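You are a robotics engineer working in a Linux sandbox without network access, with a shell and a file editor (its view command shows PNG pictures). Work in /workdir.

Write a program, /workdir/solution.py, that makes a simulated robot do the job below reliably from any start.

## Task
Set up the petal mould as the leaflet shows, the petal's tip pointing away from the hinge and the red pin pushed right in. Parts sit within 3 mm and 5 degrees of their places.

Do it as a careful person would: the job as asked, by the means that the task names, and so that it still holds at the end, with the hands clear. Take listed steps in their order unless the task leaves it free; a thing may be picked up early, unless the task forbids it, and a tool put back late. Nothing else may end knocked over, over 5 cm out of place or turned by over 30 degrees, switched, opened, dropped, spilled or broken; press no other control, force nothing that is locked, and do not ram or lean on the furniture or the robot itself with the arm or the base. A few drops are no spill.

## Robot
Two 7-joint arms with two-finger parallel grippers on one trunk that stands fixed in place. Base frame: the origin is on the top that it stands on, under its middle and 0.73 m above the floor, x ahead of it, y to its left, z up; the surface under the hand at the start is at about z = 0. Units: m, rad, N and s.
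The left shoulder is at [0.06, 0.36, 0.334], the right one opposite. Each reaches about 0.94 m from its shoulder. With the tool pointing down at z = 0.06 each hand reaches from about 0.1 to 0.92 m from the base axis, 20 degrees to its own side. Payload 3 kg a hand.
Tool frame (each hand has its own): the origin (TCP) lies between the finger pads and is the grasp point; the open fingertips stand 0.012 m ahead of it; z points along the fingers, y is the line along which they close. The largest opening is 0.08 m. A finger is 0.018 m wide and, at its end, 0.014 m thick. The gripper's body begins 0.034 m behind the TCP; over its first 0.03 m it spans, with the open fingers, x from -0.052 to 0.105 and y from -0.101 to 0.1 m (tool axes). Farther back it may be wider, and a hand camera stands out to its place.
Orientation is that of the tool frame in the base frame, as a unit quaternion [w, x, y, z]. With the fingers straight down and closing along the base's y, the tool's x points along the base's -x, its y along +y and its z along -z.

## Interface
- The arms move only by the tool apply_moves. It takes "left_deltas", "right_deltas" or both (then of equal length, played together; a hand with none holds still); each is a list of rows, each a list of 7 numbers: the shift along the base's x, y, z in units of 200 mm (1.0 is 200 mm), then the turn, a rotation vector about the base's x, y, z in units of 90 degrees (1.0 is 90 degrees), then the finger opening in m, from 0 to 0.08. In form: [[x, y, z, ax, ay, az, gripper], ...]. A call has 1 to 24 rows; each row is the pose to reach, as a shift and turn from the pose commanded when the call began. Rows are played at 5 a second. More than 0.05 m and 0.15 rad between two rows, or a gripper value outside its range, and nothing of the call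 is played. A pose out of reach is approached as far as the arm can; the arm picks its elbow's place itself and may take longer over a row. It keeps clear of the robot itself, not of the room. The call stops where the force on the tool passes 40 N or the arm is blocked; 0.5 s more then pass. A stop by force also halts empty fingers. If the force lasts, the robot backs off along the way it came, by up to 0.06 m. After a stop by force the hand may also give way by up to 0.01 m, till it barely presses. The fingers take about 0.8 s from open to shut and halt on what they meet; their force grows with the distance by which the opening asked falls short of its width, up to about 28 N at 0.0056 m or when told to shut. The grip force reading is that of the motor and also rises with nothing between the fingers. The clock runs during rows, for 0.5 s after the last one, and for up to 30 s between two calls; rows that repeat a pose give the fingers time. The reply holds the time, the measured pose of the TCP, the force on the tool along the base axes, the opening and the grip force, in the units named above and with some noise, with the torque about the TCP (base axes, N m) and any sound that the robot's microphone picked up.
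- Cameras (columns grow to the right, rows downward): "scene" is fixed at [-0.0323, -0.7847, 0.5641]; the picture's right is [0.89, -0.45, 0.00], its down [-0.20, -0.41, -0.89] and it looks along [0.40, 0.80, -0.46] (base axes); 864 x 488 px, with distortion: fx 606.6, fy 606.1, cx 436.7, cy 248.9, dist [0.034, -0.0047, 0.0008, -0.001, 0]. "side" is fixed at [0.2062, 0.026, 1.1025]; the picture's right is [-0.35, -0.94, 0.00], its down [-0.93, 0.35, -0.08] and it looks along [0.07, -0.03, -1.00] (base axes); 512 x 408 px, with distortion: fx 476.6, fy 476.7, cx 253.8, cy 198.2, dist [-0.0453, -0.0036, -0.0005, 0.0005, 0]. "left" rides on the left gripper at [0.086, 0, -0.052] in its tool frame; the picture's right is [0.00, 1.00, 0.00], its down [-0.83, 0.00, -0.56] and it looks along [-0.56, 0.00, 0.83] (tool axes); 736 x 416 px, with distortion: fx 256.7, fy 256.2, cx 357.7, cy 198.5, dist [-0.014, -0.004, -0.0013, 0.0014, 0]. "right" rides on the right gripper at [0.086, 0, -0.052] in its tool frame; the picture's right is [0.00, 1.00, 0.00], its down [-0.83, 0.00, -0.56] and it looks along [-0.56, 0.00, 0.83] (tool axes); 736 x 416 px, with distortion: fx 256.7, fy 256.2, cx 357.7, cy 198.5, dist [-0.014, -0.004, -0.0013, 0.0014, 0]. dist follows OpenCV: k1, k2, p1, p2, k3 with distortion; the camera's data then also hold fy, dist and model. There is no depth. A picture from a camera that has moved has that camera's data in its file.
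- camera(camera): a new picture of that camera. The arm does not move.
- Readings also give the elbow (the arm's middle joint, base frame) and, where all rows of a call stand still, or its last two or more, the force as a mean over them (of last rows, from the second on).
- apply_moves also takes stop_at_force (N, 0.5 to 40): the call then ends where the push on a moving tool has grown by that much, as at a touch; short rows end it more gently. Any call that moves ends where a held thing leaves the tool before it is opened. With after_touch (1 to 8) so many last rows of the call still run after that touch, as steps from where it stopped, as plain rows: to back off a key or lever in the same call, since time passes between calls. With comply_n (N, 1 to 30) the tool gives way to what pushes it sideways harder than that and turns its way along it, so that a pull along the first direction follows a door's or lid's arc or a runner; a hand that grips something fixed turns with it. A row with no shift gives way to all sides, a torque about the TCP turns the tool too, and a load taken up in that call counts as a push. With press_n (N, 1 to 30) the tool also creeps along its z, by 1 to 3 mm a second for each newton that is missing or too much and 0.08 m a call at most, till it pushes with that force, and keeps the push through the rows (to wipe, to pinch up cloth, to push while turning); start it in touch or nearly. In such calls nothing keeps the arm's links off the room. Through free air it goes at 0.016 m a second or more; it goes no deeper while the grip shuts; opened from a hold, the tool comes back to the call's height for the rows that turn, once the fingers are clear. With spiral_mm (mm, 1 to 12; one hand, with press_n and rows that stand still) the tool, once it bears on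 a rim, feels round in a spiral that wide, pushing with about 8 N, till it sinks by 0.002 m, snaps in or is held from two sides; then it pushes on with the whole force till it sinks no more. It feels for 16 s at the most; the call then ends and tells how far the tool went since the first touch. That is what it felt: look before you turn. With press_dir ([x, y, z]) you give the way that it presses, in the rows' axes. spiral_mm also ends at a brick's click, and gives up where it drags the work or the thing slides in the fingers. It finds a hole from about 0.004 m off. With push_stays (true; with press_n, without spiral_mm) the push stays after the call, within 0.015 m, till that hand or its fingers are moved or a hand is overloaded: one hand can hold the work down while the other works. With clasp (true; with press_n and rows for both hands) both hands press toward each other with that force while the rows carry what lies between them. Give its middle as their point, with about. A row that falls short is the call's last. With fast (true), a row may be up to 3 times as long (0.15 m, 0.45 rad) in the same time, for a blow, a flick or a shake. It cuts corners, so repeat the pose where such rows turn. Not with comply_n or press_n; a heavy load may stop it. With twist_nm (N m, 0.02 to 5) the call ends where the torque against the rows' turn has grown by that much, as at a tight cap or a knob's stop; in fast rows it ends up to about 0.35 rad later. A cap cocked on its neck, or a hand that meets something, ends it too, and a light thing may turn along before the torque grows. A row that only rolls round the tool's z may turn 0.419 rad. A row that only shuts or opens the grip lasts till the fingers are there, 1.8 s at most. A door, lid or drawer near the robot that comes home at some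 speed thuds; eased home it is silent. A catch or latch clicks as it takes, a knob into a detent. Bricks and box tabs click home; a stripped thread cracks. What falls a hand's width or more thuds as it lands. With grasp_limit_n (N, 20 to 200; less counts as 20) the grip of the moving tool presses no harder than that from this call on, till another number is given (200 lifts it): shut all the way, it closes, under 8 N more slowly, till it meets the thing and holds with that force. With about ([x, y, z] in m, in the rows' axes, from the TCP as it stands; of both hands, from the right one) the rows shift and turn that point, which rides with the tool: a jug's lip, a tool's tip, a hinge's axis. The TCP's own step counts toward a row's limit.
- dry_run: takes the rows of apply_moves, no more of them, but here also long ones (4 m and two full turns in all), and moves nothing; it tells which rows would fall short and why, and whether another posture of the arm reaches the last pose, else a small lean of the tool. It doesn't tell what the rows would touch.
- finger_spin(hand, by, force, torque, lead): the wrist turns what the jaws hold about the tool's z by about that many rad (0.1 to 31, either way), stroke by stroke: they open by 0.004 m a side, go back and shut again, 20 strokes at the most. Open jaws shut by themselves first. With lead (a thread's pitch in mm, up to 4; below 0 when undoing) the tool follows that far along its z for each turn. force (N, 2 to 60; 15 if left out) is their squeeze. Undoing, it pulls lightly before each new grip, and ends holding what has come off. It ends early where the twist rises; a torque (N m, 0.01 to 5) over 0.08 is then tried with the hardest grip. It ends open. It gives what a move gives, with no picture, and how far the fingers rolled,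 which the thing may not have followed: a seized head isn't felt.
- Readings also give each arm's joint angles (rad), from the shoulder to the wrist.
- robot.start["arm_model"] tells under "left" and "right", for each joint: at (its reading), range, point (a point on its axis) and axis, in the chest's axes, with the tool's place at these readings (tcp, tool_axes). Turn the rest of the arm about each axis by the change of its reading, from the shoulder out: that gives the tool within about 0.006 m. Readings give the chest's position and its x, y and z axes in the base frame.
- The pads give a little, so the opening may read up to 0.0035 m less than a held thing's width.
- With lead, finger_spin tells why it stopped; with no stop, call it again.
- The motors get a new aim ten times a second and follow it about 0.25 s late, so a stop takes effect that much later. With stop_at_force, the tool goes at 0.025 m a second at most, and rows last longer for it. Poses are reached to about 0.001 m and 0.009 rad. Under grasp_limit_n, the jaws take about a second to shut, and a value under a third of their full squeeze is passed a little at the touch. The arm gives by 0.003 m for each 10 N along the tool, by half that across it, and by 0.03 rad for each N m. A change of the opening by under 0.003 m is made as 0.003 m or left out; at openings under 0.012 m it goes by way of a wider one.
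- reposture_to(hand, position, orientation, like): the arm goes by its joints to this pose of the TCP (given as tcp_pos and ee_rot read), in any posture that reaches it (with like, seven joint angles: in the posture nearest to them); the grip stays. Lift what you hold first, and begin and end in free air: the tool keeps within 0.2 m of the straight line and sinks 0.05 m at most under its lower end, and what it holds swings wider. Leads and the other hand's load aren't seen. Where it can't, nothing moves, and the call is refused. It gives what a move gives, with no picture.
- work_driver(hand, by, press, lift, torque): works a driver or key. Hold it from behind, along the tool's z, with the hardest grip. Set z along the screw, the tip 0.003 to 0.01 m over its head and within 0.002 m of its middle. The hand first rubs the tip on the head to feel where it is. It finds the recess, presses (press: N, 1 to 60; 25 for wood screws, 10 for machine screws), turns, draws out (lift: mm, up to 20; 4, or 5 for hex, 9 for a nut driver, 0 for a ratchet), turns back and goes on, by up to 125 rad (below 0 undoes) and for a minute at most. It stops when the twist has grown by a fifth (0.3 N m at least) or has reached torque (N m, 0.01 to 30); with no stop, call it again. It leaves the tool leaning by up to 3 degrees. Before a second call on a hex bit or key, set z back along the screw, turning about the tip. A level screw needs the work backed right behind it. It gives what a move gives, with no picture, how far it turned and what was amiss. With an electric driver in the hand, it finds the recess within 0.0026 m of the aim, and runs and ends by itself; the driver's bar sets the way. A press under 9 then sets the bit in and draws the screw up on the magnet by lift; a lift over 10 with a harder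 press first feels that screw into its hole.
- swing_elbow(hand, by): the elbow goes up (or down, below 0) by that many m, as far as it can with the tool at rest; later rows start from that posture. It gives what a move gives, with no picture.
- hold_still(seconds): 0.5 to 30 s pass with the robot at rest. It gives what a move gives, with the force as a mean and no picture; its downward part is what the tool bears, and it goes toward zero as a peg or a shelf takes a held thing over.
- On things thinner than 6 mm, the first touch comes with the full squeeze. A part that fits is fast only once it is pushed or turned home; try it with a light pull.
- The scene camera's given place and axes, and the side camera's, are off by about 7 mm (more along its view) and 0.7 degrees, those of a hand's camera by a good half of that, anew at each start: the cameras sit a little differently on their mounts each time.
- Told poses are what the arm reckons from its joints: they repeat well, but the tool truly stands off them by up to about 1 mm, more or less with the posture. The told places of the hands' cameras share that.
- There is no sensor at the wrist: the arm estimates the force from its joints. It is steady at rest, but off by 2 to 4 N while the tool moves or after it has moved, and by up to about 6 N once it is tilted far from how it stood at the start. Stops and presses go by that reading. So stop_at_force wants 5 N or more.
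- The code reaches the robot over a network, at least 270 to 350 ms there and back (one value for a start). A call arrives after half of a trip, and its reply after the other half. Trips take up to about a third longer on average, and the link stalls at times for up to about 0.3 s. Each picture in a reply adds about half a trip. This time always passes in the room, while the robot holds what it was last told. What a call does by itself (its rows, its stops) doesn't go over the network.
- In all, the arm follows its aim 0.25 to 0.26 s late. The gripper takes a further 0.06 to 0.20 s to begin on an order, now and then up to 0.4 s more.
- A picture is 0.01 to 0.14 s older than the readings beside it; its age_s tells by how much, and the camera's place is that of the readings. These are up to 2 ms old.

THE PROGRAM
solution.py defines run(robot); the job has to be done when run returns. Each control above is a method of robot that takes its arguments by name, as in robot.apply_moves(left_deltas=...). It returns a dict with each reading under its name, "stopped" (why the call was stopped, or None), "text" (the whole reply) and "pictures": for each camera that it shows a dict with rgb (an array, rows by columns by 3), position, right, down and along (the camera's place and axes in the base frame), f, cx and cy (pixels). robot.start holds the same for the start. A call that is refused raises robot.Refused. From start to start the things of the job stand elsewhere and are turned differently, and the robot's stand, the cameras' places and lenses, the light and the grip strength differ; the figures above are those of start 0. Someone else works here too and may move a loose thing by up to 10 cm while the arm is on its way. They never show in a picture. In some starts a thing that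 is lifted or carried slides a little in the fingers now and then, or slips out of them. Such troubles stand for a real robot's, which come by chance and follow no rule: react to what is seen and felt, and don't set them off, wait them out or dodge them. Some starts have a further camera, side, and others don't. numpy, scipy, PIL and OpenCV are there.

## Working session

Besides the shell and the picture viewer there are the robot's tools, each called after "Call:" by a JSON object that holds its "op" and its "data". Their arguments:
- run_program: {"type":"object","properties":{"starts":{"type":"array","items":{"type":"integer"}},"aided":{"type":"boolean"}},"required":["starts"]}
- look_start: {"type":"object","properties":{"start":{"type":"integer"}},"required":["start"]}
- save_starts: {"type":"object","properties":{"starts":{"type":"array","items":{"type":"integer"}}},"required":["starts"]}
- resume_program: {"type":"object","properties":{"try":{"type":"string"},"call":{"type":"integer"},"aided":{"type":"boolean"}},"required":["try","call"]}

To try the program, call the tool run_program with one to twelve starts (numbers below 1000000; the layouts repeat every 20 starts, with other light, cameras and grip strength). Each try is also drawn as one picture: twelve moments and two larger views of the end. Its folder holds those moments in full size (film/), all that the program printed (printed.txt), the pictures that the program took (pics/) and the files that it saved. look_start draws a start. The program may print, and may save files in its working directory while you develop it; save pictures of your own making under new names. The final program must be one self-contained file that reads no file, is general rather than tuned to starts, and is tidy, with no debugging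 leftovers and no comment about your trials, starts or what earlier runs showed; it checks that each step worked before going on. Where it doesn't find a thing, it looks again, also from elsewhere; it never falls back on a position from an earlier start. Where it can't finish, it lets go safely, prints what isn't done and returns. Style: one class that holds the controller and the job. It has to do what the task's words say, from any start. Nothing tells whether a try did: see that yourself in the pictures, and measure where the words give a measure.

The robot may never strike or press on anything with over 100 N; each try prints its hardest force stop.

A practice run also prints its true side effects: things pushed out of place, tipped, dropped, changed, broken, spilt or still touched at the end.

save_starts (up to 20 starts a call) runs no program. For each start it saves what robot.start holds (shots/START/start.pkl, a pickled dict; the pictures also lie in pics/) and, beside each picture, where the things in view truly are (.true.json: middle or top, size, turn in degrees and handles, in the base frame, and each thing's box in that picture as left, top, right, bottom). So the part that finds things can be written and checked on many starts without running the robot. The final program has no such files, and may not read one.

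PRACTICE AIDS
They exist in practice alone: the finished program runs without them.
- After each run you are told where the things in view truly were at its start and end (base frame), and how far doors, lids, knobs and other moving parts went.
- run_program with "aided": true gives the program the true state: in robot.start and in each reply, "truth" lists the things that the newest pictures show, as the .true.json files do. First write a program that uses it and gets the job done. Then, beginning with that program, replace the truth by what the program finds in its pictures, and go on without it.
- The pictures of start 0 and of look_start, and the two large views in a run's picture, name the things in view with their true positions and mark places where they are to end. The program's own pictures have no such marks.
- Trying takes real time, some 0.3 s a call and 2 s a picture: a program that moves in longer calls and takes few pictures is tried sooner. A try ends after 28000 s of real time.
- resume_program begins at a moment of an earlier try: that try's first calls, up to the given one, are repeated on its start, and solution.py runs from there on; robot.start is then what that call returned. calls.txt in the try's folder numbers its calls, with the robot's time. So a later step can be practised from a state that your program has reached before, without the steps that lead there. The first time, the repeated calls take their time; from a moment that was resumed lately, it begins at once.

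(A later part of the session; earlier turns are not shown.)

```bash
cd /workdir && cat src/a_geometry.py
```

```text
"""Sets up the petal mould: grid, sieve, deckle, plunger, lever, hinge pin, weight.

Every part has a model of its edges. The models are fitted to the pictures of
the hand cameras, whose mounts are first calibrated on the mould's base.
Poses are 4 x 4 matrices in the robot's base frame. Models are written in mm,
with +X towards the petal's tip, the lever's peg or the pin's point.
"""
from functools import lru_cache, partial
from itertools import combinations, islice, product
from types import SimpleNamespace

import cv2
import numpy as np
from scipy.optimize import least_squares
from scipy.spatial import cKDTree
from scipy.spatial.transform import Rotation

MM = 0.001
DEG = np.pi / 180
BOARD = 0.009       # height of the craft board's top over the table


# ---------------------------------------------------------------- poses

def pose(shift=(0, 0, 0), turn=(0, 0, 0)):
    out = np.eye(4)
    out[:3, :3] = cv2.Rodrigues(np.array(turn, float))[0]
    out[:3, 3] = shift
    return out


def yawed(angle, shift=(0, 0, 0)):
    return pose(shift, (0, 0, angle))


def inverse(frame):
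    return np.linalg.inv(frame)


def carried(frame, points):
    return points @ frame[:3, :3].T + frame[:3, 3]


def lowest(points, frame):
    return carried(frame, points)[:, 2].min()


def raised(frame, height):
    return pose((0, 0, height)) @ frame


def turn_of(frame):
    return Rotation.from_matrix(frame[:3, :3]).as_rotvec()


def yaw_of(frame):
    return np.arctan2(frame[1, 0], frame[0, 0])


def tilt_of(frame):
    return np.arccos(np.clip(frame[2, 2], -1, 1))


def wrapped(angle):
    return (angle + np.pi) % (2 * np.pi) - np.pi


def apart(a, b):
    """Distance and angle between two poses."""
    return np.linalg.norm(a[:3, 3] - b[:3, 3]), np.linalg.norm(turn_of(inverse(a) @ b))


def near(a, b, distance, angle):
    gap, turn = apart(a, b)
    return gap < distance and turn < angle


def unit(vectors):
    return vectors / (np.linalg.norm(vectors, axis=-1, keepdims=True) + 1e-15)


def tool_pose(place, heading, lean=0.0):
    """Fingers down, the camera on the side of `heading`; `lean` lifts the camera."""
    return yawed(heading, place) @ pose(turn=(np.pi, 0, 0)) @ pose(turn=(0, lean, 0))


# ---------------------------------------------------------------- models

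def circle(radius, middle=(0, 0), count=24):
    angles = np.arange(count) * 2 * np.pi / count
    return np.c_[np.cos(angles), np.sin(angles)] * radius + middle


def rectangle(x0, x1, y0, y1):
    return np.array([[x0, y0], [x1, y0], [x1, y1], [x0, y1]], float)


def lifted(outline, level, axis=2):
    return np.insert(np.array(outline, float), axis, level, axis=1)


def prism(outline, low, high, axis=2):
    return [lifted(outline, low, axis), lifted(outline, high, axis)]


def turned(profile, middle=(0, 0), axis=2, count=24):
    return [lifted(circle(radius, middle, count), level, axis) for level, radius in profile]


def petal(grow=0.0):
    x = np.linspace(-55, 55, 12)
    half = np.array([10.1, 13.7, 16.7, 19.3, 20.8, 21.5, 21.0, 19.7, 17.2, 13.3, 8.4, 3.0])
    outline = np.vstack([np.c_[x, -half], np.c_[x, half][::-1]])
    along = unit(np.roll(outline, -1, 0) - outline)
    after = np.c_[along[:, 1], -along[:, 0]]
    before = np.roll(after, 1, 0)
    return outline + grow * (after + before) / (1 + (after * before).sum(1))[:, None]


def rounded_slab(length, width, height, radius):
    rings = []
    for level, start in ((radius, -90), (height - radius, 0)):
        for rise in (start + np.arange(0, 91, 30)) * DEG:
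            r = radius * np.cos(rise) + 0.05
            outline = [(sx * (length / 2 - radius) + r * np.cos(a), sy * (width / 2 - radius) + r * np.sin(a))
                       for k, (sx, sy) in enumerate([(1, 1), (-1, 1), (-1, -1), (1, -1)])
                       for a in (90 * k + np.arange(0, 91, 30)) * DEG]
            rings.append(lifted(outline, level + radius * np.sin(rise)))
    return rings


def convex_solid(rings):
    """Bounding planes and edges (ends, normals of both faces) of a stack of rings."""
    rings = np.array(rings) * MM
    ahead = np.roll(rings, -1, 1)
    sides = unit(np.cross(ahead[1:] - rings[:-1], rings[1:] - ahead[:-1]))
    sides *= np.sign((sides * (rings[1:] + ahead[:-1] - 2 * rings.mean((0, 1)))).sum())
    axis = unit(rings[-1].mean(0) - rings[0].mean(0))
    cap = np.tile(axis, (1, rings.shape[1], 1))
    faces = np.concatenate([-cap, sides, cap])
    edges = [(rings[i, j], ahead[i, j], faces[i, j], faces[i + 1, j]) for i, j in np.ndindex(rings.shape[:2])]
    edges += [(rings[i, j], rings[i + 1, j], sides[i, j - 1], sides[i, j]) for i, j in np.ndindex(sides.shape[:2])]
    normals = np.vstack([sides.reshape(-1, 3), -axis, axis])
    return (normals, (rings.reshape(-1, 3) @ normals.T).max(0)), edges


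def model(solids, lines=(), paint=(), boxes=None, step=2.0, bore=None):
    """A thing: points along its edges, solids that hide, boxes that bump, spots of known colour.

    lines: (outline, normal) of holes and seams in a face. paint: (colour, spots).
    boxes: (x0, x1, y0, y1, z0, z1, corner radius); those of the solids if left out.
    bore: a solid that is cut out, so that one sees through it.
    """
    planes, edges = [], []
    for rings in solids:
        bounds, more = convex_solid(rings)
        planes.append(bounds)
        edges += more
    creases = len(edges)
    for outline, normal in lines:
        edges += [(a * MM, b * MM, normal, normal) for a, b in zip(outline, np.roll(outline, -1, 0))]
    start, end, face1, face2 = (np.array(column, float) for column in zip(*edges))
    counts = np.maximum(1, np.round(np.linalg.norm(end - start, axis=1) / (step * MM))).astype(int)
    edge = np.repeat(np.arange(len(edges)), counts)
    share = np.concatenate([(np.arange(n) + 0.5) / n for n in counts])
    points = start[edge] + share[:, None] * (end - start)[edge]
    exposed = sum((points @ n.T - d).max(1) < 0.2 * MM for n, d in planes) < 2
    edge, points = edge[exposed], points[exposed]
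    if boxes is None:
        boxes = [np.r_[np.c_[np.vstack(r).min(0), np.vstack(r).max(0)].ravel(), 0] for r in solids]
    boxes = np.array(boxes, float) * MM
    sparse = points[np.unique(np.round(points / (5 * MM)), axis=0, return_index=True)[1]]
    return SimpleNamespace(
        points=points, along=unit(end - start)[edge], face1=face1[edge], face2=face2[edge], edge=edge,
        rounded=((face1 * face2).sum(1)[edge] > 0.84) & (edge < creases),
        planes=planes, bore=bore and convex_solid(bore)[0],
        paint=[(colour, np.array(spots, float) * MM) for colour, spots in paint], sparse=sparse,
        box_middle=(boxes[:, 0:6:2] + boxes[:, 1:6:2]) / 2, box_half=(boxes[:, 1:6:2] - boxes[:, 0:6:2]) / 2,
        box_round=boxes[:, 6], reach=np.linalg.norm(points, axis=1).max())


def block(*boxes):
    return model([prism(rectangle(*box[:4]), *box[4:]) for box in boxes], step=6.0)


def spots(xs, ys, zs):
    return list(product(xs, ys, zs))


def base_model():
    solids, lines = [rounded_slab(260, 110, 14.4, 3.6)], []
    for a in (1, -1):
        for b in (1, -1):
            side = [(b * 28.6, 5), (b * 33.5, 5), (b * 33.5, 44), (b * 31, 44), (b * 28.6, 39.5)]
            end = [(5 + a * x, z) for x, z in ((70.6, 5), (75.7, 5), (75.7, 44), (73.1, 44), (70.6, 39.5))]
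            solids += [prism(side, 5 + a * 46, 5 + a * 73, axis=0), prism(end, b * 12, b * 33.7, axis=1)]
        cheek = [(a * y, z) for y, z in ((8.7, 5), (16.6, 5), (16.6, 108), (11.6, 108), (8.7, 103.4))]
        solids += [prism(rectangle(5 + a * 48, 5 + a * 66, -30, 30), 5, 20), prism(cheek, -114.5, -82.9, axis=0)]
        lines.append((lifted(circle(4.4, (-99.7, 92), 16), a * 16.6, axis=1), (0, a, 0)))
    back = [(-121.8, 5), (-114.3, 5), (-114.3, 103), (-117.4, 108), (-121.8, 108)]
    solids += [prism(back, -16.6, 16.6, axis=1), prism(rectangle(-115, -94.6, -10, 10), 5, 82)]
    return model(solids, lines, [("pale", spots((-120, -60, 0, 60, 100, 120), (-45, 45), (14.5,)))], step=3.0)


def leaflet_model():
    face = prism([(0, 2), (3, 0), (144, 261), (141, 263)], -210, 210, axis=1)
    steps = [(0.536 * z, 193, -210, 210, z, z + 15, 0) for z in range(0, 260, 15)]
    return model([face], [], [("pale", spots((3.5,), range(-200, 201, 40), (9,)))], steps, step=4.0)


def part_models():
    plate, up = rectangle(-70, 70, -28, 28), (0, 0, 1)
    slots = [(lifted(rectangle(x - 2.1, x + 2.1, -22, 22), 8), up) for x in np.arange(-6, 7) * 10.36]
    rim = np.arange(-60, 61, 20)
    return {
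        "base": base_model(),
        "leaflet": leaflet_model(),
        "grid": model([prism(plate, 0, 8)], slots, [("black", spots(rim, (-25, 25), (8,)))]),
        "sieve": model([prism(plate, 0, 6)], [(lifted(rectangle(-64.2, 64.2, -22.4, 22.4), 6), up)],
                       [("brass", spots(rim, (-25.2, 25.2), (6,))), ("pale", spots(rim, (-12, 12), (6,)))]),
        "deckle": model([prism(plate, 0, 20)], [(lifted(petal(0.85), level), up) for level in (0, 17)],
                        [("beech", spots((-64, -45, 45, 64), (-22, 22), (20,)) + spots((-64, 64), (0,), (20,)))],
                        bore=prism(petal(1.3), -1, 21)),
        "plunger": model([prism(petal(), 0, 24), turned([(10, 9), (48, 9)])], [],
                         [("purple", spots((-48, -35, -20, 20, 35), (-6, 6), (24,)) + [(47, 0, 24), (0, 0, 48)])],
                         [(-55, 55, -10, 10, 0, 24, 4), (-45, 40, -21, 21, 0, 24, 20), (-9, 9, -9, 9, 0, 48, 9)]),
        "lever": model([prism(rectangle(-106, 106, -8, 8), 0, 20), turned([(10, 4), (39, 4), (42, 2.2)], (93, 0), 2, 16)],
                       [(lifted(circle(4.3, (-92, 10), 16), 8 * a, axis=1), (0, a, 0)) for a in (1, -1)],
                       [("brown", spots(np.arange(-100, 81, 15), (0,), (20,))),
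                        ("steel", spots((93,), (0,), (28, 31, 34, 37)))]),
        "pin": model([turned([(-32, 7.5), (-30.9, 8.5), (-29.5, 9), (-12.6, 9)], axis=0),
                      turned([(-20, 4), (28, 4), (32, 1.3)], axis=0, count=16)], [],
                     [("red", spots((-26, -22, -18), (-5, 5), (2,))), ("steel", spots((0, 8, 14), (0,), (0,)))]),
        "weight": model([turned([(0, 22), (25.6, 22)], count=36)], [(lifted(circle(5.3, count=16), 25.6), up)],
                        [("black", lifted(circle(14, count=10), 25.6))], [(-22, 22, -22, 22, 0, 26, 22)]),
    }


SHAPES = part_models()


def finger_boxes(opening):
    """Tip and shank of both fingers, in mm in the tool's frame."""
    half = opening / MM / 2
    return [(-x, x, side * (half + near), side * (half + far), z0, z1) for side in (1, -1)
            for x, near, far, z0, z1 in ((9.5, 0, 14.5, -8, 12), (11, 3, 21, -20, -8), (11, 8, 28, -36, -20))]


@lru_cache
def hand_model(opening):
    body, camera, wrist = (-52, 36, -102, 102, -110, -34), (30, 112, -20, 20, -95, -40), (-65, 65, -65, 65, -260, -110)
    return block(body, camera, wrist, *finger_boxes(opening))


def box_distance(shape, points):
    beyond = np.abs(points[:, None] - shape.box_middle) - shape.box_half
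    plan = beyond[..., :2] + shape.box_round[:, None]
    across = np.linalg.norm(np.maximum(plan, 0), axis=2) + np.minimum(plan.max(2), 0) - shape.box_round
    both = np.stack([across, beyond[..., 2]], axis=2)
    return (np.linalg.norm(np.maximum(both, 0), axis=2) + np.minimum(both.max(2), 0)).min()


def clearance(shape, frame, things, enough=0.03):
    """Least gap between a posed shape and a list of (shape, pose), up to `enough`."""
    gap = enough
    for other, where in things:
        between = inverse(where) @ frame
        if np.linalg.norm(between[:3, 3]) > shape.reach + other.reach + gap:
            continue
        for a, b, into in ((shape, other, between), (other, shape, inverse(between))):
            points = carried(into, a.sparse)
            low, high = (b.box_middle - b.box_half).min(0), (b.box_middle + b.box_half).max(0)
            points = points[((points > low - enough) & (points < high + enough)).all(1)]
            if len(points):
                gap = min(gap, box_distance(b, points))
    return gap
```

```bash
cd /workdir && cat src/b_vision.py
```

```text
# ---------------------------------------------------------------- vision

# Ranges of log(R/G), log(B/G) and log(G), with the board's blue at (-0.30, 0.31, 0).
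COLOURS = {
    "pale": ((-0.10, 0.14), (-0.18, 0.10), (0.10, 2.0)),
    "black": ((-0.12, 0.14), (-0.15, 0.12), (-3.0, 0.05)),
    "steel": ((-0.14, 0.18), (-0.22, 0.16), (-0.8, 2.0)),
    "brass": ((0.02, 0.35), (-1.60, -0.15), (0.0, 2.0)),
    "bright": ((-0.10, 0.30), (-1.60, 0.10), (0.10, 2.0)),
    "beech": ((0.10, 0.34), (-0.55, -0.18), (-0.05, 1.2)),
    "brown": ((0.27, 0.60), (-0.55, -0.12), (-1.5, 0.25)),
    "purple": ((0.35, 1.20), (0.22, 0.90), (-2.0, 0.6)),
    "red": ((0.62, 2.00), (-0.40, 0.15), (-2.0, 0.6)),
    "blue": ((-0.60, -0.16), (0.16, 0.60), (-1.2, 0.8)),
}
FOUND = 0.4         # least rank of a fit that counts as a sighting
NUDGES = np.array(spots((0, 3, -3), (0, 3, -3), (0,))) * MM     # fresh starts for a fit that may be one edge off
CELL = 0.0025       # grain of the plan in which things are searched for
PLAN_X, PLAN_Y = np.arange(0.10, 0.72, CELL), np.arange(-0.68, 0.72, CELL)


def slack_of(shift, turn):
    return np.r_[np.array(shift) * MM, np.array(turn) * DEG]


LYING = slack_of((6, 6, 0.3), (0.1, 0.1, 6))
TILTED = slack_of((4, 4, 4), (4, 4, 3))
ASKEW = slack_of((10, 10, 12), (12, 12, 8))
GRIPPED = slack_of((4, 0.7, 3), (0.5, 3, 0.7))
SEATED = slack_of((0.7, 0.7, 0.1), (0.05, 0.05, 0.7))


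def looks(colour, height, outlines, yaws, levels=(0,), doubts=(0,), pivot=0, tumbles=()):
    """How a thing looks from above: outlines at a height over its origin, which lies at one of the levels.

    doubts: turns about the pivot, a place on its X axis, that the outlines hardly tell apart.
    tumbles: the poses, from its upright one, in which it can rest on its side.
    """
    about = pose((pivot * MM, 0, 0))
    return SimpleNamespace(colour=colour, height=height, outlines=outlines, yaws=yaws, levels=levels, tumbles=tumbles,
                           doubts=[about @ yawed(doubt * DEG) @ inverse(about) for doubt in doubts])


def on_its_side(width, height, yaws=(0,)):
    return [yawed(yaw * DEG) @ pose(np.array([0, side * height, width]) * MM / 2, (side * np.pi / 2, 0, 0))
            for yaw, side in product(yaws, (1, -1))]


PLATE, EITHER_WAY = rectangle(-70, 70, -28, 28), (0, 180)
LOOKS = {
    "base": looks("pale", 14.4, [rectangle(-130, 130, -55, 55)], range(0, 180, 5), doubts=EITHER_WAY),
    "leaflet": looks("pale", 2, [rectangle(1, 16, -210, 210)], np.arange(-30, 31, 1.5), levels=(-9,)),
    "plunger": looks("purple", 24, [petal()], range(0, 360, 8), doubts=EITHER_WAY, tumbles=on_its_side(43, 28)),
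    "pin": looks("red", 0, [rectangle(-32, -13, -9, 9), rectangle(-12, 30, -4, 4)], range(0, 360, 5),
                 levels=(18, 8, -1), doubts=(0, 6, -6), pivot=-22),
    "sieve": looks("bright", 6, [PLATE], range(0, 180, 6), levels=(10, 0)),
    "grid": looks("black", 8, [PLATE], range(0, 180, 6), levels=(10, 0)),
    "weight": looks("black", 25.6, [circle(22)], [0], tumbles=on_its_side(44, 26, range(0, 180, 30))[::2]),
    "lever": looks("brown", 20, [rectangle(-106, 106, -8, 8)], range(0, 180, 3), doubts=EITHER_WAY,
                   tumbles=on_its_side(16, 20)),
    "deckle": looks("beech", 20, [PLATE, petal(1.5)], range(0, 360, 6), doubts=EITHER_WAY,
                    tumbles=on_its_side(56, 20)),
}


def make_view(picture, tool, opening, mount, blue):
    """Prepares a hand camera's picture. `blue` is the board's colour if the board is out of sight."""
    left, _, right = np.linalg.svd(np.column_stack([picture["right"], picture["down"], picture["along"]]))
    told = pose(picture["position"])
    told[:3, :3] = left @ right
    rgb = picture["rgb"].astype(np.float32)
    soft = cv2.GaussianBlur(rgb, (0, 0), 0.9) + 4
    bluish = (soft[..., 2] > 1.25 * soft[..., 0]) & (soft[..., 2] > 1.06 * soft[..., 1]) & (soft[..., 1] > soft[..., 0])
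    if bluish.mean() > 0.04:
        blue = np.median(soft[bluish], axis=0)
    red, green, blueness = np.log(soft / blue).transpose(2, 0, 1)
    view = SimpleNamespace(
        told=told, tool=tool, camera=told @ mount, blue=blue,
        image=cv2.GaussianBlur(rgb, (0, 0), 0.6) * np.float32(88 / blue[1]),
        tone=np.stack([red - green - 0.30, blueness - green + 0.31, green], axis=2).astype(np.float32),
        focal=np.array([picture["f"], picture.get("fy", picture["f"])]),
        middle=np.array([picture["cx"], picture["cy"]]), dist=np.array(picture.get("dist", np.zeros(5))))
    hidden = np.ones(rgb.shape[:2], np.uint8)
    hidden[5:int(0.925 * len(rgb)), 5:-5] = 0
    for x0, x1, y0, y1, z0, z1 in finger_boxes(max(opening - 2 * MM, 0)):
        corners = np.array(spots((x0 - 1, x1 + 1), (y0, y1 + 3 * np.sign(y1)), (z0, z1 + 1.5))) * MM
        cv2.fillConvexPoly(hidden, cv2.convexHull(project(view, carried(view.tool, corners)).astype(np.int32)), 1)
    view.free = (1 - hidden).astype(np.float32)
    return view


def project(view, points, camera=None):
    camera = view.camera if camera is None else camera
    local = (points - camera[:3, 3]) @ camera[:3, :3]
    flat = np.clip(local[..., :2] / np.maximum(local[..., 2:], 1e-4), -2, 2)
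    x, y = flat[..., 0], flat[..., 1]
    k1, k2, p1, p2, k3 = view.dist
    r2 = x * x + y * y
    gain = 1 + r2 * (k1 + r2 * (k2 + r2 * k3))
    bent = np.stack([x * gain + 2 * p1 * x * y + p2 * (r2 + 2 * x * x),
                     y * gain + 2 * p2 * x * y + p1 * (r2 + 2 * y * y)], axis=-1)
    return bent * view.focal + view.middle


def sample(image, pixels, method=cv2.INTER_LINEAR):
    shape = pixels.shape[:-1] + image.shape[2:]
    if not pixels.size:
        return np.zeros(shape, np.float32)
    table = pixels.astype(np.float32).reshape(len(pixels), -1, 2)
    return cv2.remap(image, table, None, method).reshape(shape)


def likeness(tone, colour):
    low, high = np.array(COLOURS[colour], np.float32).T
    outside = np.maximum(low - tone, tone - high) / np.array([0.08, 0.08, 0.2], np.float32)
    return np.clip(1 - outside.max(-1), 0, 1)


def passage(planes, start, ray):
    """The shares of their length at which rays enter and leave a convex solid."""
    normals, offsets = planes
    slope = ray @ normals.T
    cut = (offsets - 0.15 * MM - start @ normals.T) / np.where(np.abs(slope) < 1e-12, 1e-12, slope)
    return np.where(slope < 0, cut, 0).max(1), np.where(slope >= 0, cut, 1).min(1)


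def in_sight(view, points, things):
    """Which points are in the picture and hidden neither by the hand nor by the things."""
    seen = sample(view.free, project(view, points)) > 0.99
    for shape, frame in things:
        index = np.flatnonzero(seen)
        into = inverse(frame)
        start = carried(into, points[index])
        ray = carried(into, view.camera[:3, 3]) - start
        for planes in shape.planes:
            enter, leave = passage(planes, start, ray)
            hidden = enter < leave
            if shape.bore:
                bore_enter, bore_leave = passage(shape.bore, start, ray)
                hidden &= (bore_enter > enter) | (bore_leave < leave)
            seen[index[hidden]] = False
    return seen


def shown_edges(view, shape, frame, others):
    """Indices of the edge points that show and have no parallel edge close by, and the share in sight."""
    sight = unit(carried(inverse(frame), view.camera[:3, 3]) - shape.points)
    a, b = (sight * shape.face1).sum(1), (sight * shape.face2).sum(1)
    index = np.flatnonzero(np.where(shape.rounded, a * b < 0, np.maximum(a, b) > 0.05))
    facing = len(index)
    index = index[in_sight(view, carried(frame, shape.points[index]), [(shape, frame), *others])]
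    share = len(index) / facing
    if len(index) > 1:
        pixels, along = edge_pixels(view, shape, frame, index)
        i, j = cKDTree(pixels).query_pairs(4.0, output_type="ndarray").T
        step = pixels[j] - pixels[i]
        spacing = np.abs(step[:, 0] * along[i, 1] - step[:, 1] * along[i, 0])
        crowded = (np.abs((along[i] * along[j]).sum(1)) > 0.9) & (spacing > 0.7) & (spacing < 2.2)
        index = np.delete(index, np.r_[i[crowded], j[crowded]])
    return index, share


def edge_pixels(view, shape, frame, index):
    pixels = project(view, carried(frame, shape.points[index]))
    ahead = project(view, carried(frame, shape.points[index] + 0.1 * MM * shape.along[index]))
    return pixels, unit(ahead - pixels)


def match_edges(view, shape, frame, index, span):
    """Finds the picture's edge across each model point: its pixel, normal, offset and strength.

    Span and offset count pixels, or thirds of a millimetre for points so near that a pixel is less.
    """
    pixels, along = edge_pixels(view, shape, frame, index)
    depth = carried(inverse(view.camera) @ frame, shape.points[index])[:, 2:]
    zoom = np.maximum(1, view.focal[0] * MM / 3 / depth)
    across = np.c_[-along[:, 1], along[:, 0]] * zoom
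    steps = np.arange(-span - 1, span + 1.01, 0.5)
    line = pixels[:, None] + steps[:, None] * across[:, None]
    profile = sum(sample(view.image, line + side * along[:, None], cv2.INTER_CUBIC) for side in (-1.2, 0, 1.2)) / 3
    slope = np.linalg.norm(profile[:, 2:] - profile[:, :-2], axis=2)
    inner, offsets = slope[:, 1:-1], steps[2:-2]
    peaks = (inner > slope[:, :-2]) & (inner >= slope[:, 2:])
    merit = np.where(peaks, np.sqrt(inner) * np.exp(-0.5 * (offsets / (0.7 * span)) ** 2) * (inner > 3), 0)
    best, rows = merit.argmax(1), np.arange(len(index))
    before, top, after = (slope[rows, best + k] for k in range(3))
    offset = offsets[best] + np.clip(0.25 * (before - after) / np.minimum(before - 2 * top + after, -1e-6), -0.5, 0.5)
    strength = np.clip((top - 2.5) / 6, 0, 1) * (merit.max(1) > 0)
    return pixels + offset[:, None] * across, across / zoom ** 2, offset, strength


def robust_step(residuals, size, weights, prior, scale):
    """One robust least-squares solve; `prior` gives further, plain residuals."""
    def total(change):
        miss = residuals(change) / scale
        return np.r_[0.5 * weights * np.sign(miss) * np.sqrt(np.log1p(miss ** 2)), prior(change)]
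    return least_squares(total, np.zeros(size), method="lm", x_scale=MM, max_nfev=12 * size).x


def misses(view, frame, points, found, across, camera=None):
    return ((project(view, carried(frame, points), camera) - found) * across).sum(1)


def fit(views, shape, start, slack, others=(), spans=(8, 5, 3, 2, 1.5), pivot=np.eye(4)):
    """Fits a shape to one or more views. `slack` is the start's uncertainty along and about the pivot's axes."""
    total = np.zeros(6)

    def placed(change):
        return start @ pivot @ pose(change[:3], change[3:]) @ inverse(pivot)

    for span in spans:
        frame, matches, weights = placed(total), [], []
        for view in views:
            index, _ = shown_edges(view, shape, frame, others)
            if len(index) >= 10:
                found, across, _, strength = match_edges(view, shape, frame, index, span)
                matches.append((view, shape.points[index], found, across))
                weights.append(strength)
        if not matches:
            break

        def residuals(change):
            moved = placed(total + change)
            return np.concatenate([misses(view, moved, *match) for view, *match in matches])

        total = total + robust_step(residuals, 6, np.concatenate(weights), lambda change: (total + change) / slack,
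                                    max(0.5, span / 3))
    rank, edges, colour, share = np.mean([judge(view, shape, placed(total), others) for view in views], axis=0)
    result = SimpleNamespace(pose=placed(total), rank=rank, edges=edges, colour=colour, share=share)  #dev
    result.view = views[-1]  #dev
    return result  #dev
    #final return SimpleNamespace(pose=placed(total), rank=rank, edges=edges, colour=colour, share=share)


def judge(view, shape, frame, others=()):
    """How well a view bears out a pose, each from 0 to 1: in all, by edges, by colours, and the share in sight."""
    index, share = shown_edges(view, shape, frame, others)
    if len(index) < 10:
        return 0.0, 0.0, 0.0, share
    _, _, offset, strength = match_edges(view, shape, frame, index, 1.5)
    edges = (strength * np.exp(-0.5 * (offset / 0.8) ** 2)).mean()
    votes = []
    for colour, places in shape.paint:
        places = carried(frame, places)
        places = places[in_sight(view, places, others)]
        votes.extend(likeness(sample(view.tone, project(view, places)), colour))
    colour = np.mean(votes) if votes else 0.7
    return edges * colour * share ** 0.25, edges, colour, share


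def best_first(results):
    return sorted(results, key=lambda result: -result.rank)


def base_as_seen(views, around):
    """Where each view by itself puts the base, though the camera may sit well off its told place."""
    look, slack, either_way = LOOKS["base"], slack_of((6, 6, 6), (0.5, 0.5, 2)), ([], [])
    for view in views:
        places = [place for level in (0, 10, -10) for place in likely_places(view, look, BOARD + level * MM, (), around)[:1]]
        for doubt, results in zip(look.doubts, either_way):
            starts = [start for place in [around] + places for start in (place, place @ yawed(np.pi))
                      if near(start, around @ doubt, np.inf, np.pi / 2)]
            results += best_first([fit([view], SHAPES["base"], start, slack, (), (10, 7, 5, 3, 2)) for start in starts])[:1]
    return [result.pose for result in max(either_way, key=lambda results: sum(result.rank for result in results))]


def calibrate(views, around):
    """The camera's offset on its mount, the base's place on the board, and the worst view's edge score."""
    shape, slack = SHAPES["base"], np.r_[np.full(3, 4 * MM), np.full(3, 0.4 * DEG), 0.05, 0.05, 0.3]
    seen = base_as_seen(views, around)
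    start = flattened(seen[1], (0,))

    def state(change):
        return pose(change[:3], change[3:6]), pose((change[6], change[7], 0)) @ start @ yawed(change[8])

    def stepped(total, frames, span):
        matches = []
        for view, frame in zip(views, frames):
            index, _ = shown_edges(view, shape, frame, ())
            matches.append((view, shape.points[index], *match_edges(view, shape, frame, index, span)))

        def residuals(change):
            offset, place = state(total + change)
            return np.concatenate([misses(view, place, *match[:3], view.told @ offset) for view, *match in matches])

        return total + robust_step(residuals, 9, 0.4 * np.concatenate([match[5] for match in matches]),
                                   lambda change: (total + change) / slack, max(0.5, span / 3))

    def mounted(total):
        mount, frame = state(total)
        for view in views:
            view.camera = view.told @ mount
        return mount, frame

    def refined(total):
        for span in (4, 3, 2, 1.5, 1.5):
            total = stepped(total, [mounted(total)[1]] * len(views), span)
        mount, frame = mounted(total)
        return mount, frame, min(judge(view, shape, frame)[1] for view in views)

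    rough = stepped(np.zeros(9), seen, 4)
    nudges = [np.r_[shift @ views[0].told[:3, :3], 0, 0, 0, shift[:2], 0] for shift in NUDGES]
    return max((refined(rough + nudge) for nudge in nudges), key=lambda result: result[2])


def plan_picture(view, xs, ys, height, colour, things):
    """The view laid flat on a level plane: likeness to a colour and the lie of its edges."""
    pixels = project(view, np.stack([*np.meshgrid(xs, ys), np.full((len(ys), len(xs)), height)], axis=2))
    free = view.free.copy()
    for shape, frame in things:
        corners = carried(frame, shape.sparse)
        corners = corners[carried(inverse(view.camera), corners)[:, 2] > 0.02]
        if len(corners) > 2:
            cv2.fillConvexPoly(free, cv2.convexHull(project(view, corners).astype(np.int32)), 0)
    valid = cv2.erode((sample(free, pixels) > 0.99).astype(np.float32), np.ones((3, 3)))
    tone = sample(view.tone, pixels)
    dx, dy = (cv2.Sobel(tone, cv2.CV_32F, *order, scale=1 / 8) for order in ((1, 0), (0, 1)))
    energy = (dx * dx + dy * dy).sum(2) + 0.05 ** 2
    layers = [likeness(tone, colour), (dx * dx - dy * dy).sum(2) / energy, 2 * (dx * dy).sum(2) / energy]
    return np.stack(layers, axis=2) * valid[..., None]


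def board_extent(views):
    """The least and the greatest (x, y) of the blue board."""
    blue = np.max([plan_picture(view, PLAN_X, PLAN_Y, BOARD, "blue", ())[..., 0] for view in views], axis=0)
    rows, columns = np.nonzero(cv2.erode(blue, np.ones((5, 5))) > 0.8)
    return np.percentile(np.c_[PLAN_X[columns], PLAN_Y[rows]], (0.3, 99.7), axis=0)


def stencil(outlines, yaw):
    """What plan_picture gives for the first outline filled with colour and edges along all of them."""
    outlines = [carried(yawed(yaw), lifted(o, 0))[:, :2] * MM / CELL for o in outlines]
    half = int(max(np.abs(o).max() for o in outlines)) + 5
    inside = np.zeros((2 * half + 1,) * 2, np.uint8)
    for outline, value in zip(outlines, (1, 0)):
        cv2.fillPoly(inside, [np.round((outline + half) * 16).astype(np.int32)], value, shift=4)
    around = cv2.dilate(inside, np.ones((7, 7))) - inside
    layers = np.zeros(inside.shape + (3,), np.float32)
    layers[..., 0] = inside / inside.sum() - around / around.sum()
    count = 0
    for outline in outlines:
        for a, b in zip(outline, np.roll(outline, -1, 0)):
            angle = 2 * np.arctan2(a[0] - b[0], b[1] - a[1])
            for x, y in np.round(np.linspace(a, b, int(np.linalg.norm(b - a)) + 2)[:-1]).astype(int) + half:
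                layers[y, x, 1:] += np.cos(angle), np.sin(angle)
                count += 1
    layers[..., 1:] /= count
    return layers


def likely_places(view, look, level, things, around=None):
    """The flat poses at which a thing's outlines match a view best, anywhere or around a pose."""
    xs, ys = PLAN_X, PLAN_Y
    if around is not None:
        radius = 0.12 + MM * np.abs(look.outlines[0]).max()
        xs, ys = (np.arange(middle - radius, middle + radius, CELL) for middle in around[:2, 3])
    layers = plan_picture(view, xs, ys, level + look.height * MM, look.colour, things)
    if layers[..., 0].sum() < 10:
        return []
    best, best_yaw = np.zeros((2, len(ys), len(xs)), np.float32)
    for yaw in np.array(look.yaws) * DEG:
        pattern = stencil(look.outlines, yaw)
        padded = cv2.copyMakeBorder(layers, *[len(pattern) // 2] * 4, cv2.BORDER_CONSTANT)
        match = cv2.matchTemplate(padded, pattern, cv2.TM_CCORR)
        best_yaw[match > best] = yaw
        best = np.maximum(best, match)
    places = []
    while len(places) < 3 and best.max() > 0.4:
        row, column = np.unravel_index(best.argmax(), best.shape)
        places.append(yawed(best_yaw[row, column], (xs[column], ys[row], level)))
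        cv2.circle(best, (int(column), int(row)), 6, 0, -1)
    return places


def flattened(frame, levels):
    level = min(levels, key=lambda level: abs(BOARD + level * MM - frame[2, 3]))
    return yawed(yaw_of(frame), (*frame[:2, 3], BOARD + level * MM))


def fit_loose(views, shape, start, slack, others):
    """A fit that may leave the level. It ranks lower, the more so if it sinks into something."""
    result = fit(views, shape, start, slack, others)
    sunk = min(lowest(shape.sparse, result.pose), clearance(shape, result.pose, others, 0))
    result.rank += 0.02 * min(0, sunk / MM + 3) - 0.1
    return result


def search(views, name, others, last, around, riders=()):
    """Fits of a thing that lies about on the board. riders: (shape, pose) of what sits on it."""
    look, shape = LOOKS[name], SHAPES[name]
    starts = [] if last is None else [flattened(last, look.levels)]
    for level in look.levels:
        starts += likely_places(views[-1], look, BOARD + level * MM, others, around)
    results = [fit(views, shape, start, LYING, others + [(rider, start @ on) for rider, on in riders])
               for start in [start @ doubt for start in starts for doubt in look.doubts]]
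    for result in results:
        result.rank -= 0.06 * (abs(result.pose[2, 3] - BOARD - look.levels[0] * MM) > 3 * MM)
    if name in SEATS:
        starts = [result.pose for result in best_first(results)[:3]]
        if all(result.rank < 0.88 for result in results):
            starts += [start @ doubt @ tumble for start, doubt, tumble in product(starts[:1], look.doubts, look.tumbles)]
        starts += [] if last is None else [last]
        results += [fit_loose(views, shape, start, TILTED, others) for start in starts]
    return results


def search_askew(views, name, others, around):
    """Fits of a part that lies at a slant, or on top of the mould."""
    look, shape = LOOKS[name], SHAPES[name]
    places = [place for level in (8, 28, 50, 75, 105)
              for place in likely_places(views[-1], look, BOARD + level * MM, (), around)[:2]]
    slants = [pose(turn=np.array(turn) * DEG) for turn in ((0, 0, 0), (20, 0, 0), (-20, 0, 0), (0, 14, 0), (0, -14, 0))]
    starts = [place @ doubt @ slant for place, doubt, slant in product(places, look.doubts, slants)]
    starts += [flattened(place, (0,)) @ doubt @ tumble for place, doubt, tumble in product(places[:3], look.doubts, look.tumbles)]
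    rough = [fit(views, shape, start, ASKEW, others, (10, 6, 4)) for start in starts]
    return [fit_loose(views, shape, result.pose, ASKEW, others) for result in best_first(rough)[:6]]


def fit_gripped(view, shape, last, others):
    """Fits a part that is free to slide and to pitch in the fingers. `last` is its pose in the tool's frame."""
    def attempt(x, y, pitch, spans):
        start = view.tool @ pose((x * MM, y * MM, 0), (0, pitch * DEG, 0)) @ last
        return fit([view], shape, start, GRIPPED, others, spans, inverse(last))

    def worth(result):
        gap, turn = apart(view.tool, result.pose @ inverse(last))
        return result.edges * (1 + result.colour) / 2 * result.share ** 0.25 - 0.004 * (gap / MM + turn / DEG)

    results = [attempt(0, 0, 0, (8, 5, 3, 2, 1.5))]
    if results[0].edges < 0.75 or not near(view.tool, results[0].pose @ inverse(last), 2 * MM, 2 * DEG):
        rough = [attempt(*start, (10, 6, 4)) for start in product((0, 5, -5), (1, -1), (0, 4, -4, 9, -9))]
        for result in sorted(rough, key=worth)[-4:]:
            held = inverse(view.tool) @ result.pose
            results.append(fit([view], shape, result.pose, GRIPPED, others, (5, 3, 2, 1.5), inverse(held)))
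    return max(results, key=worth)
```

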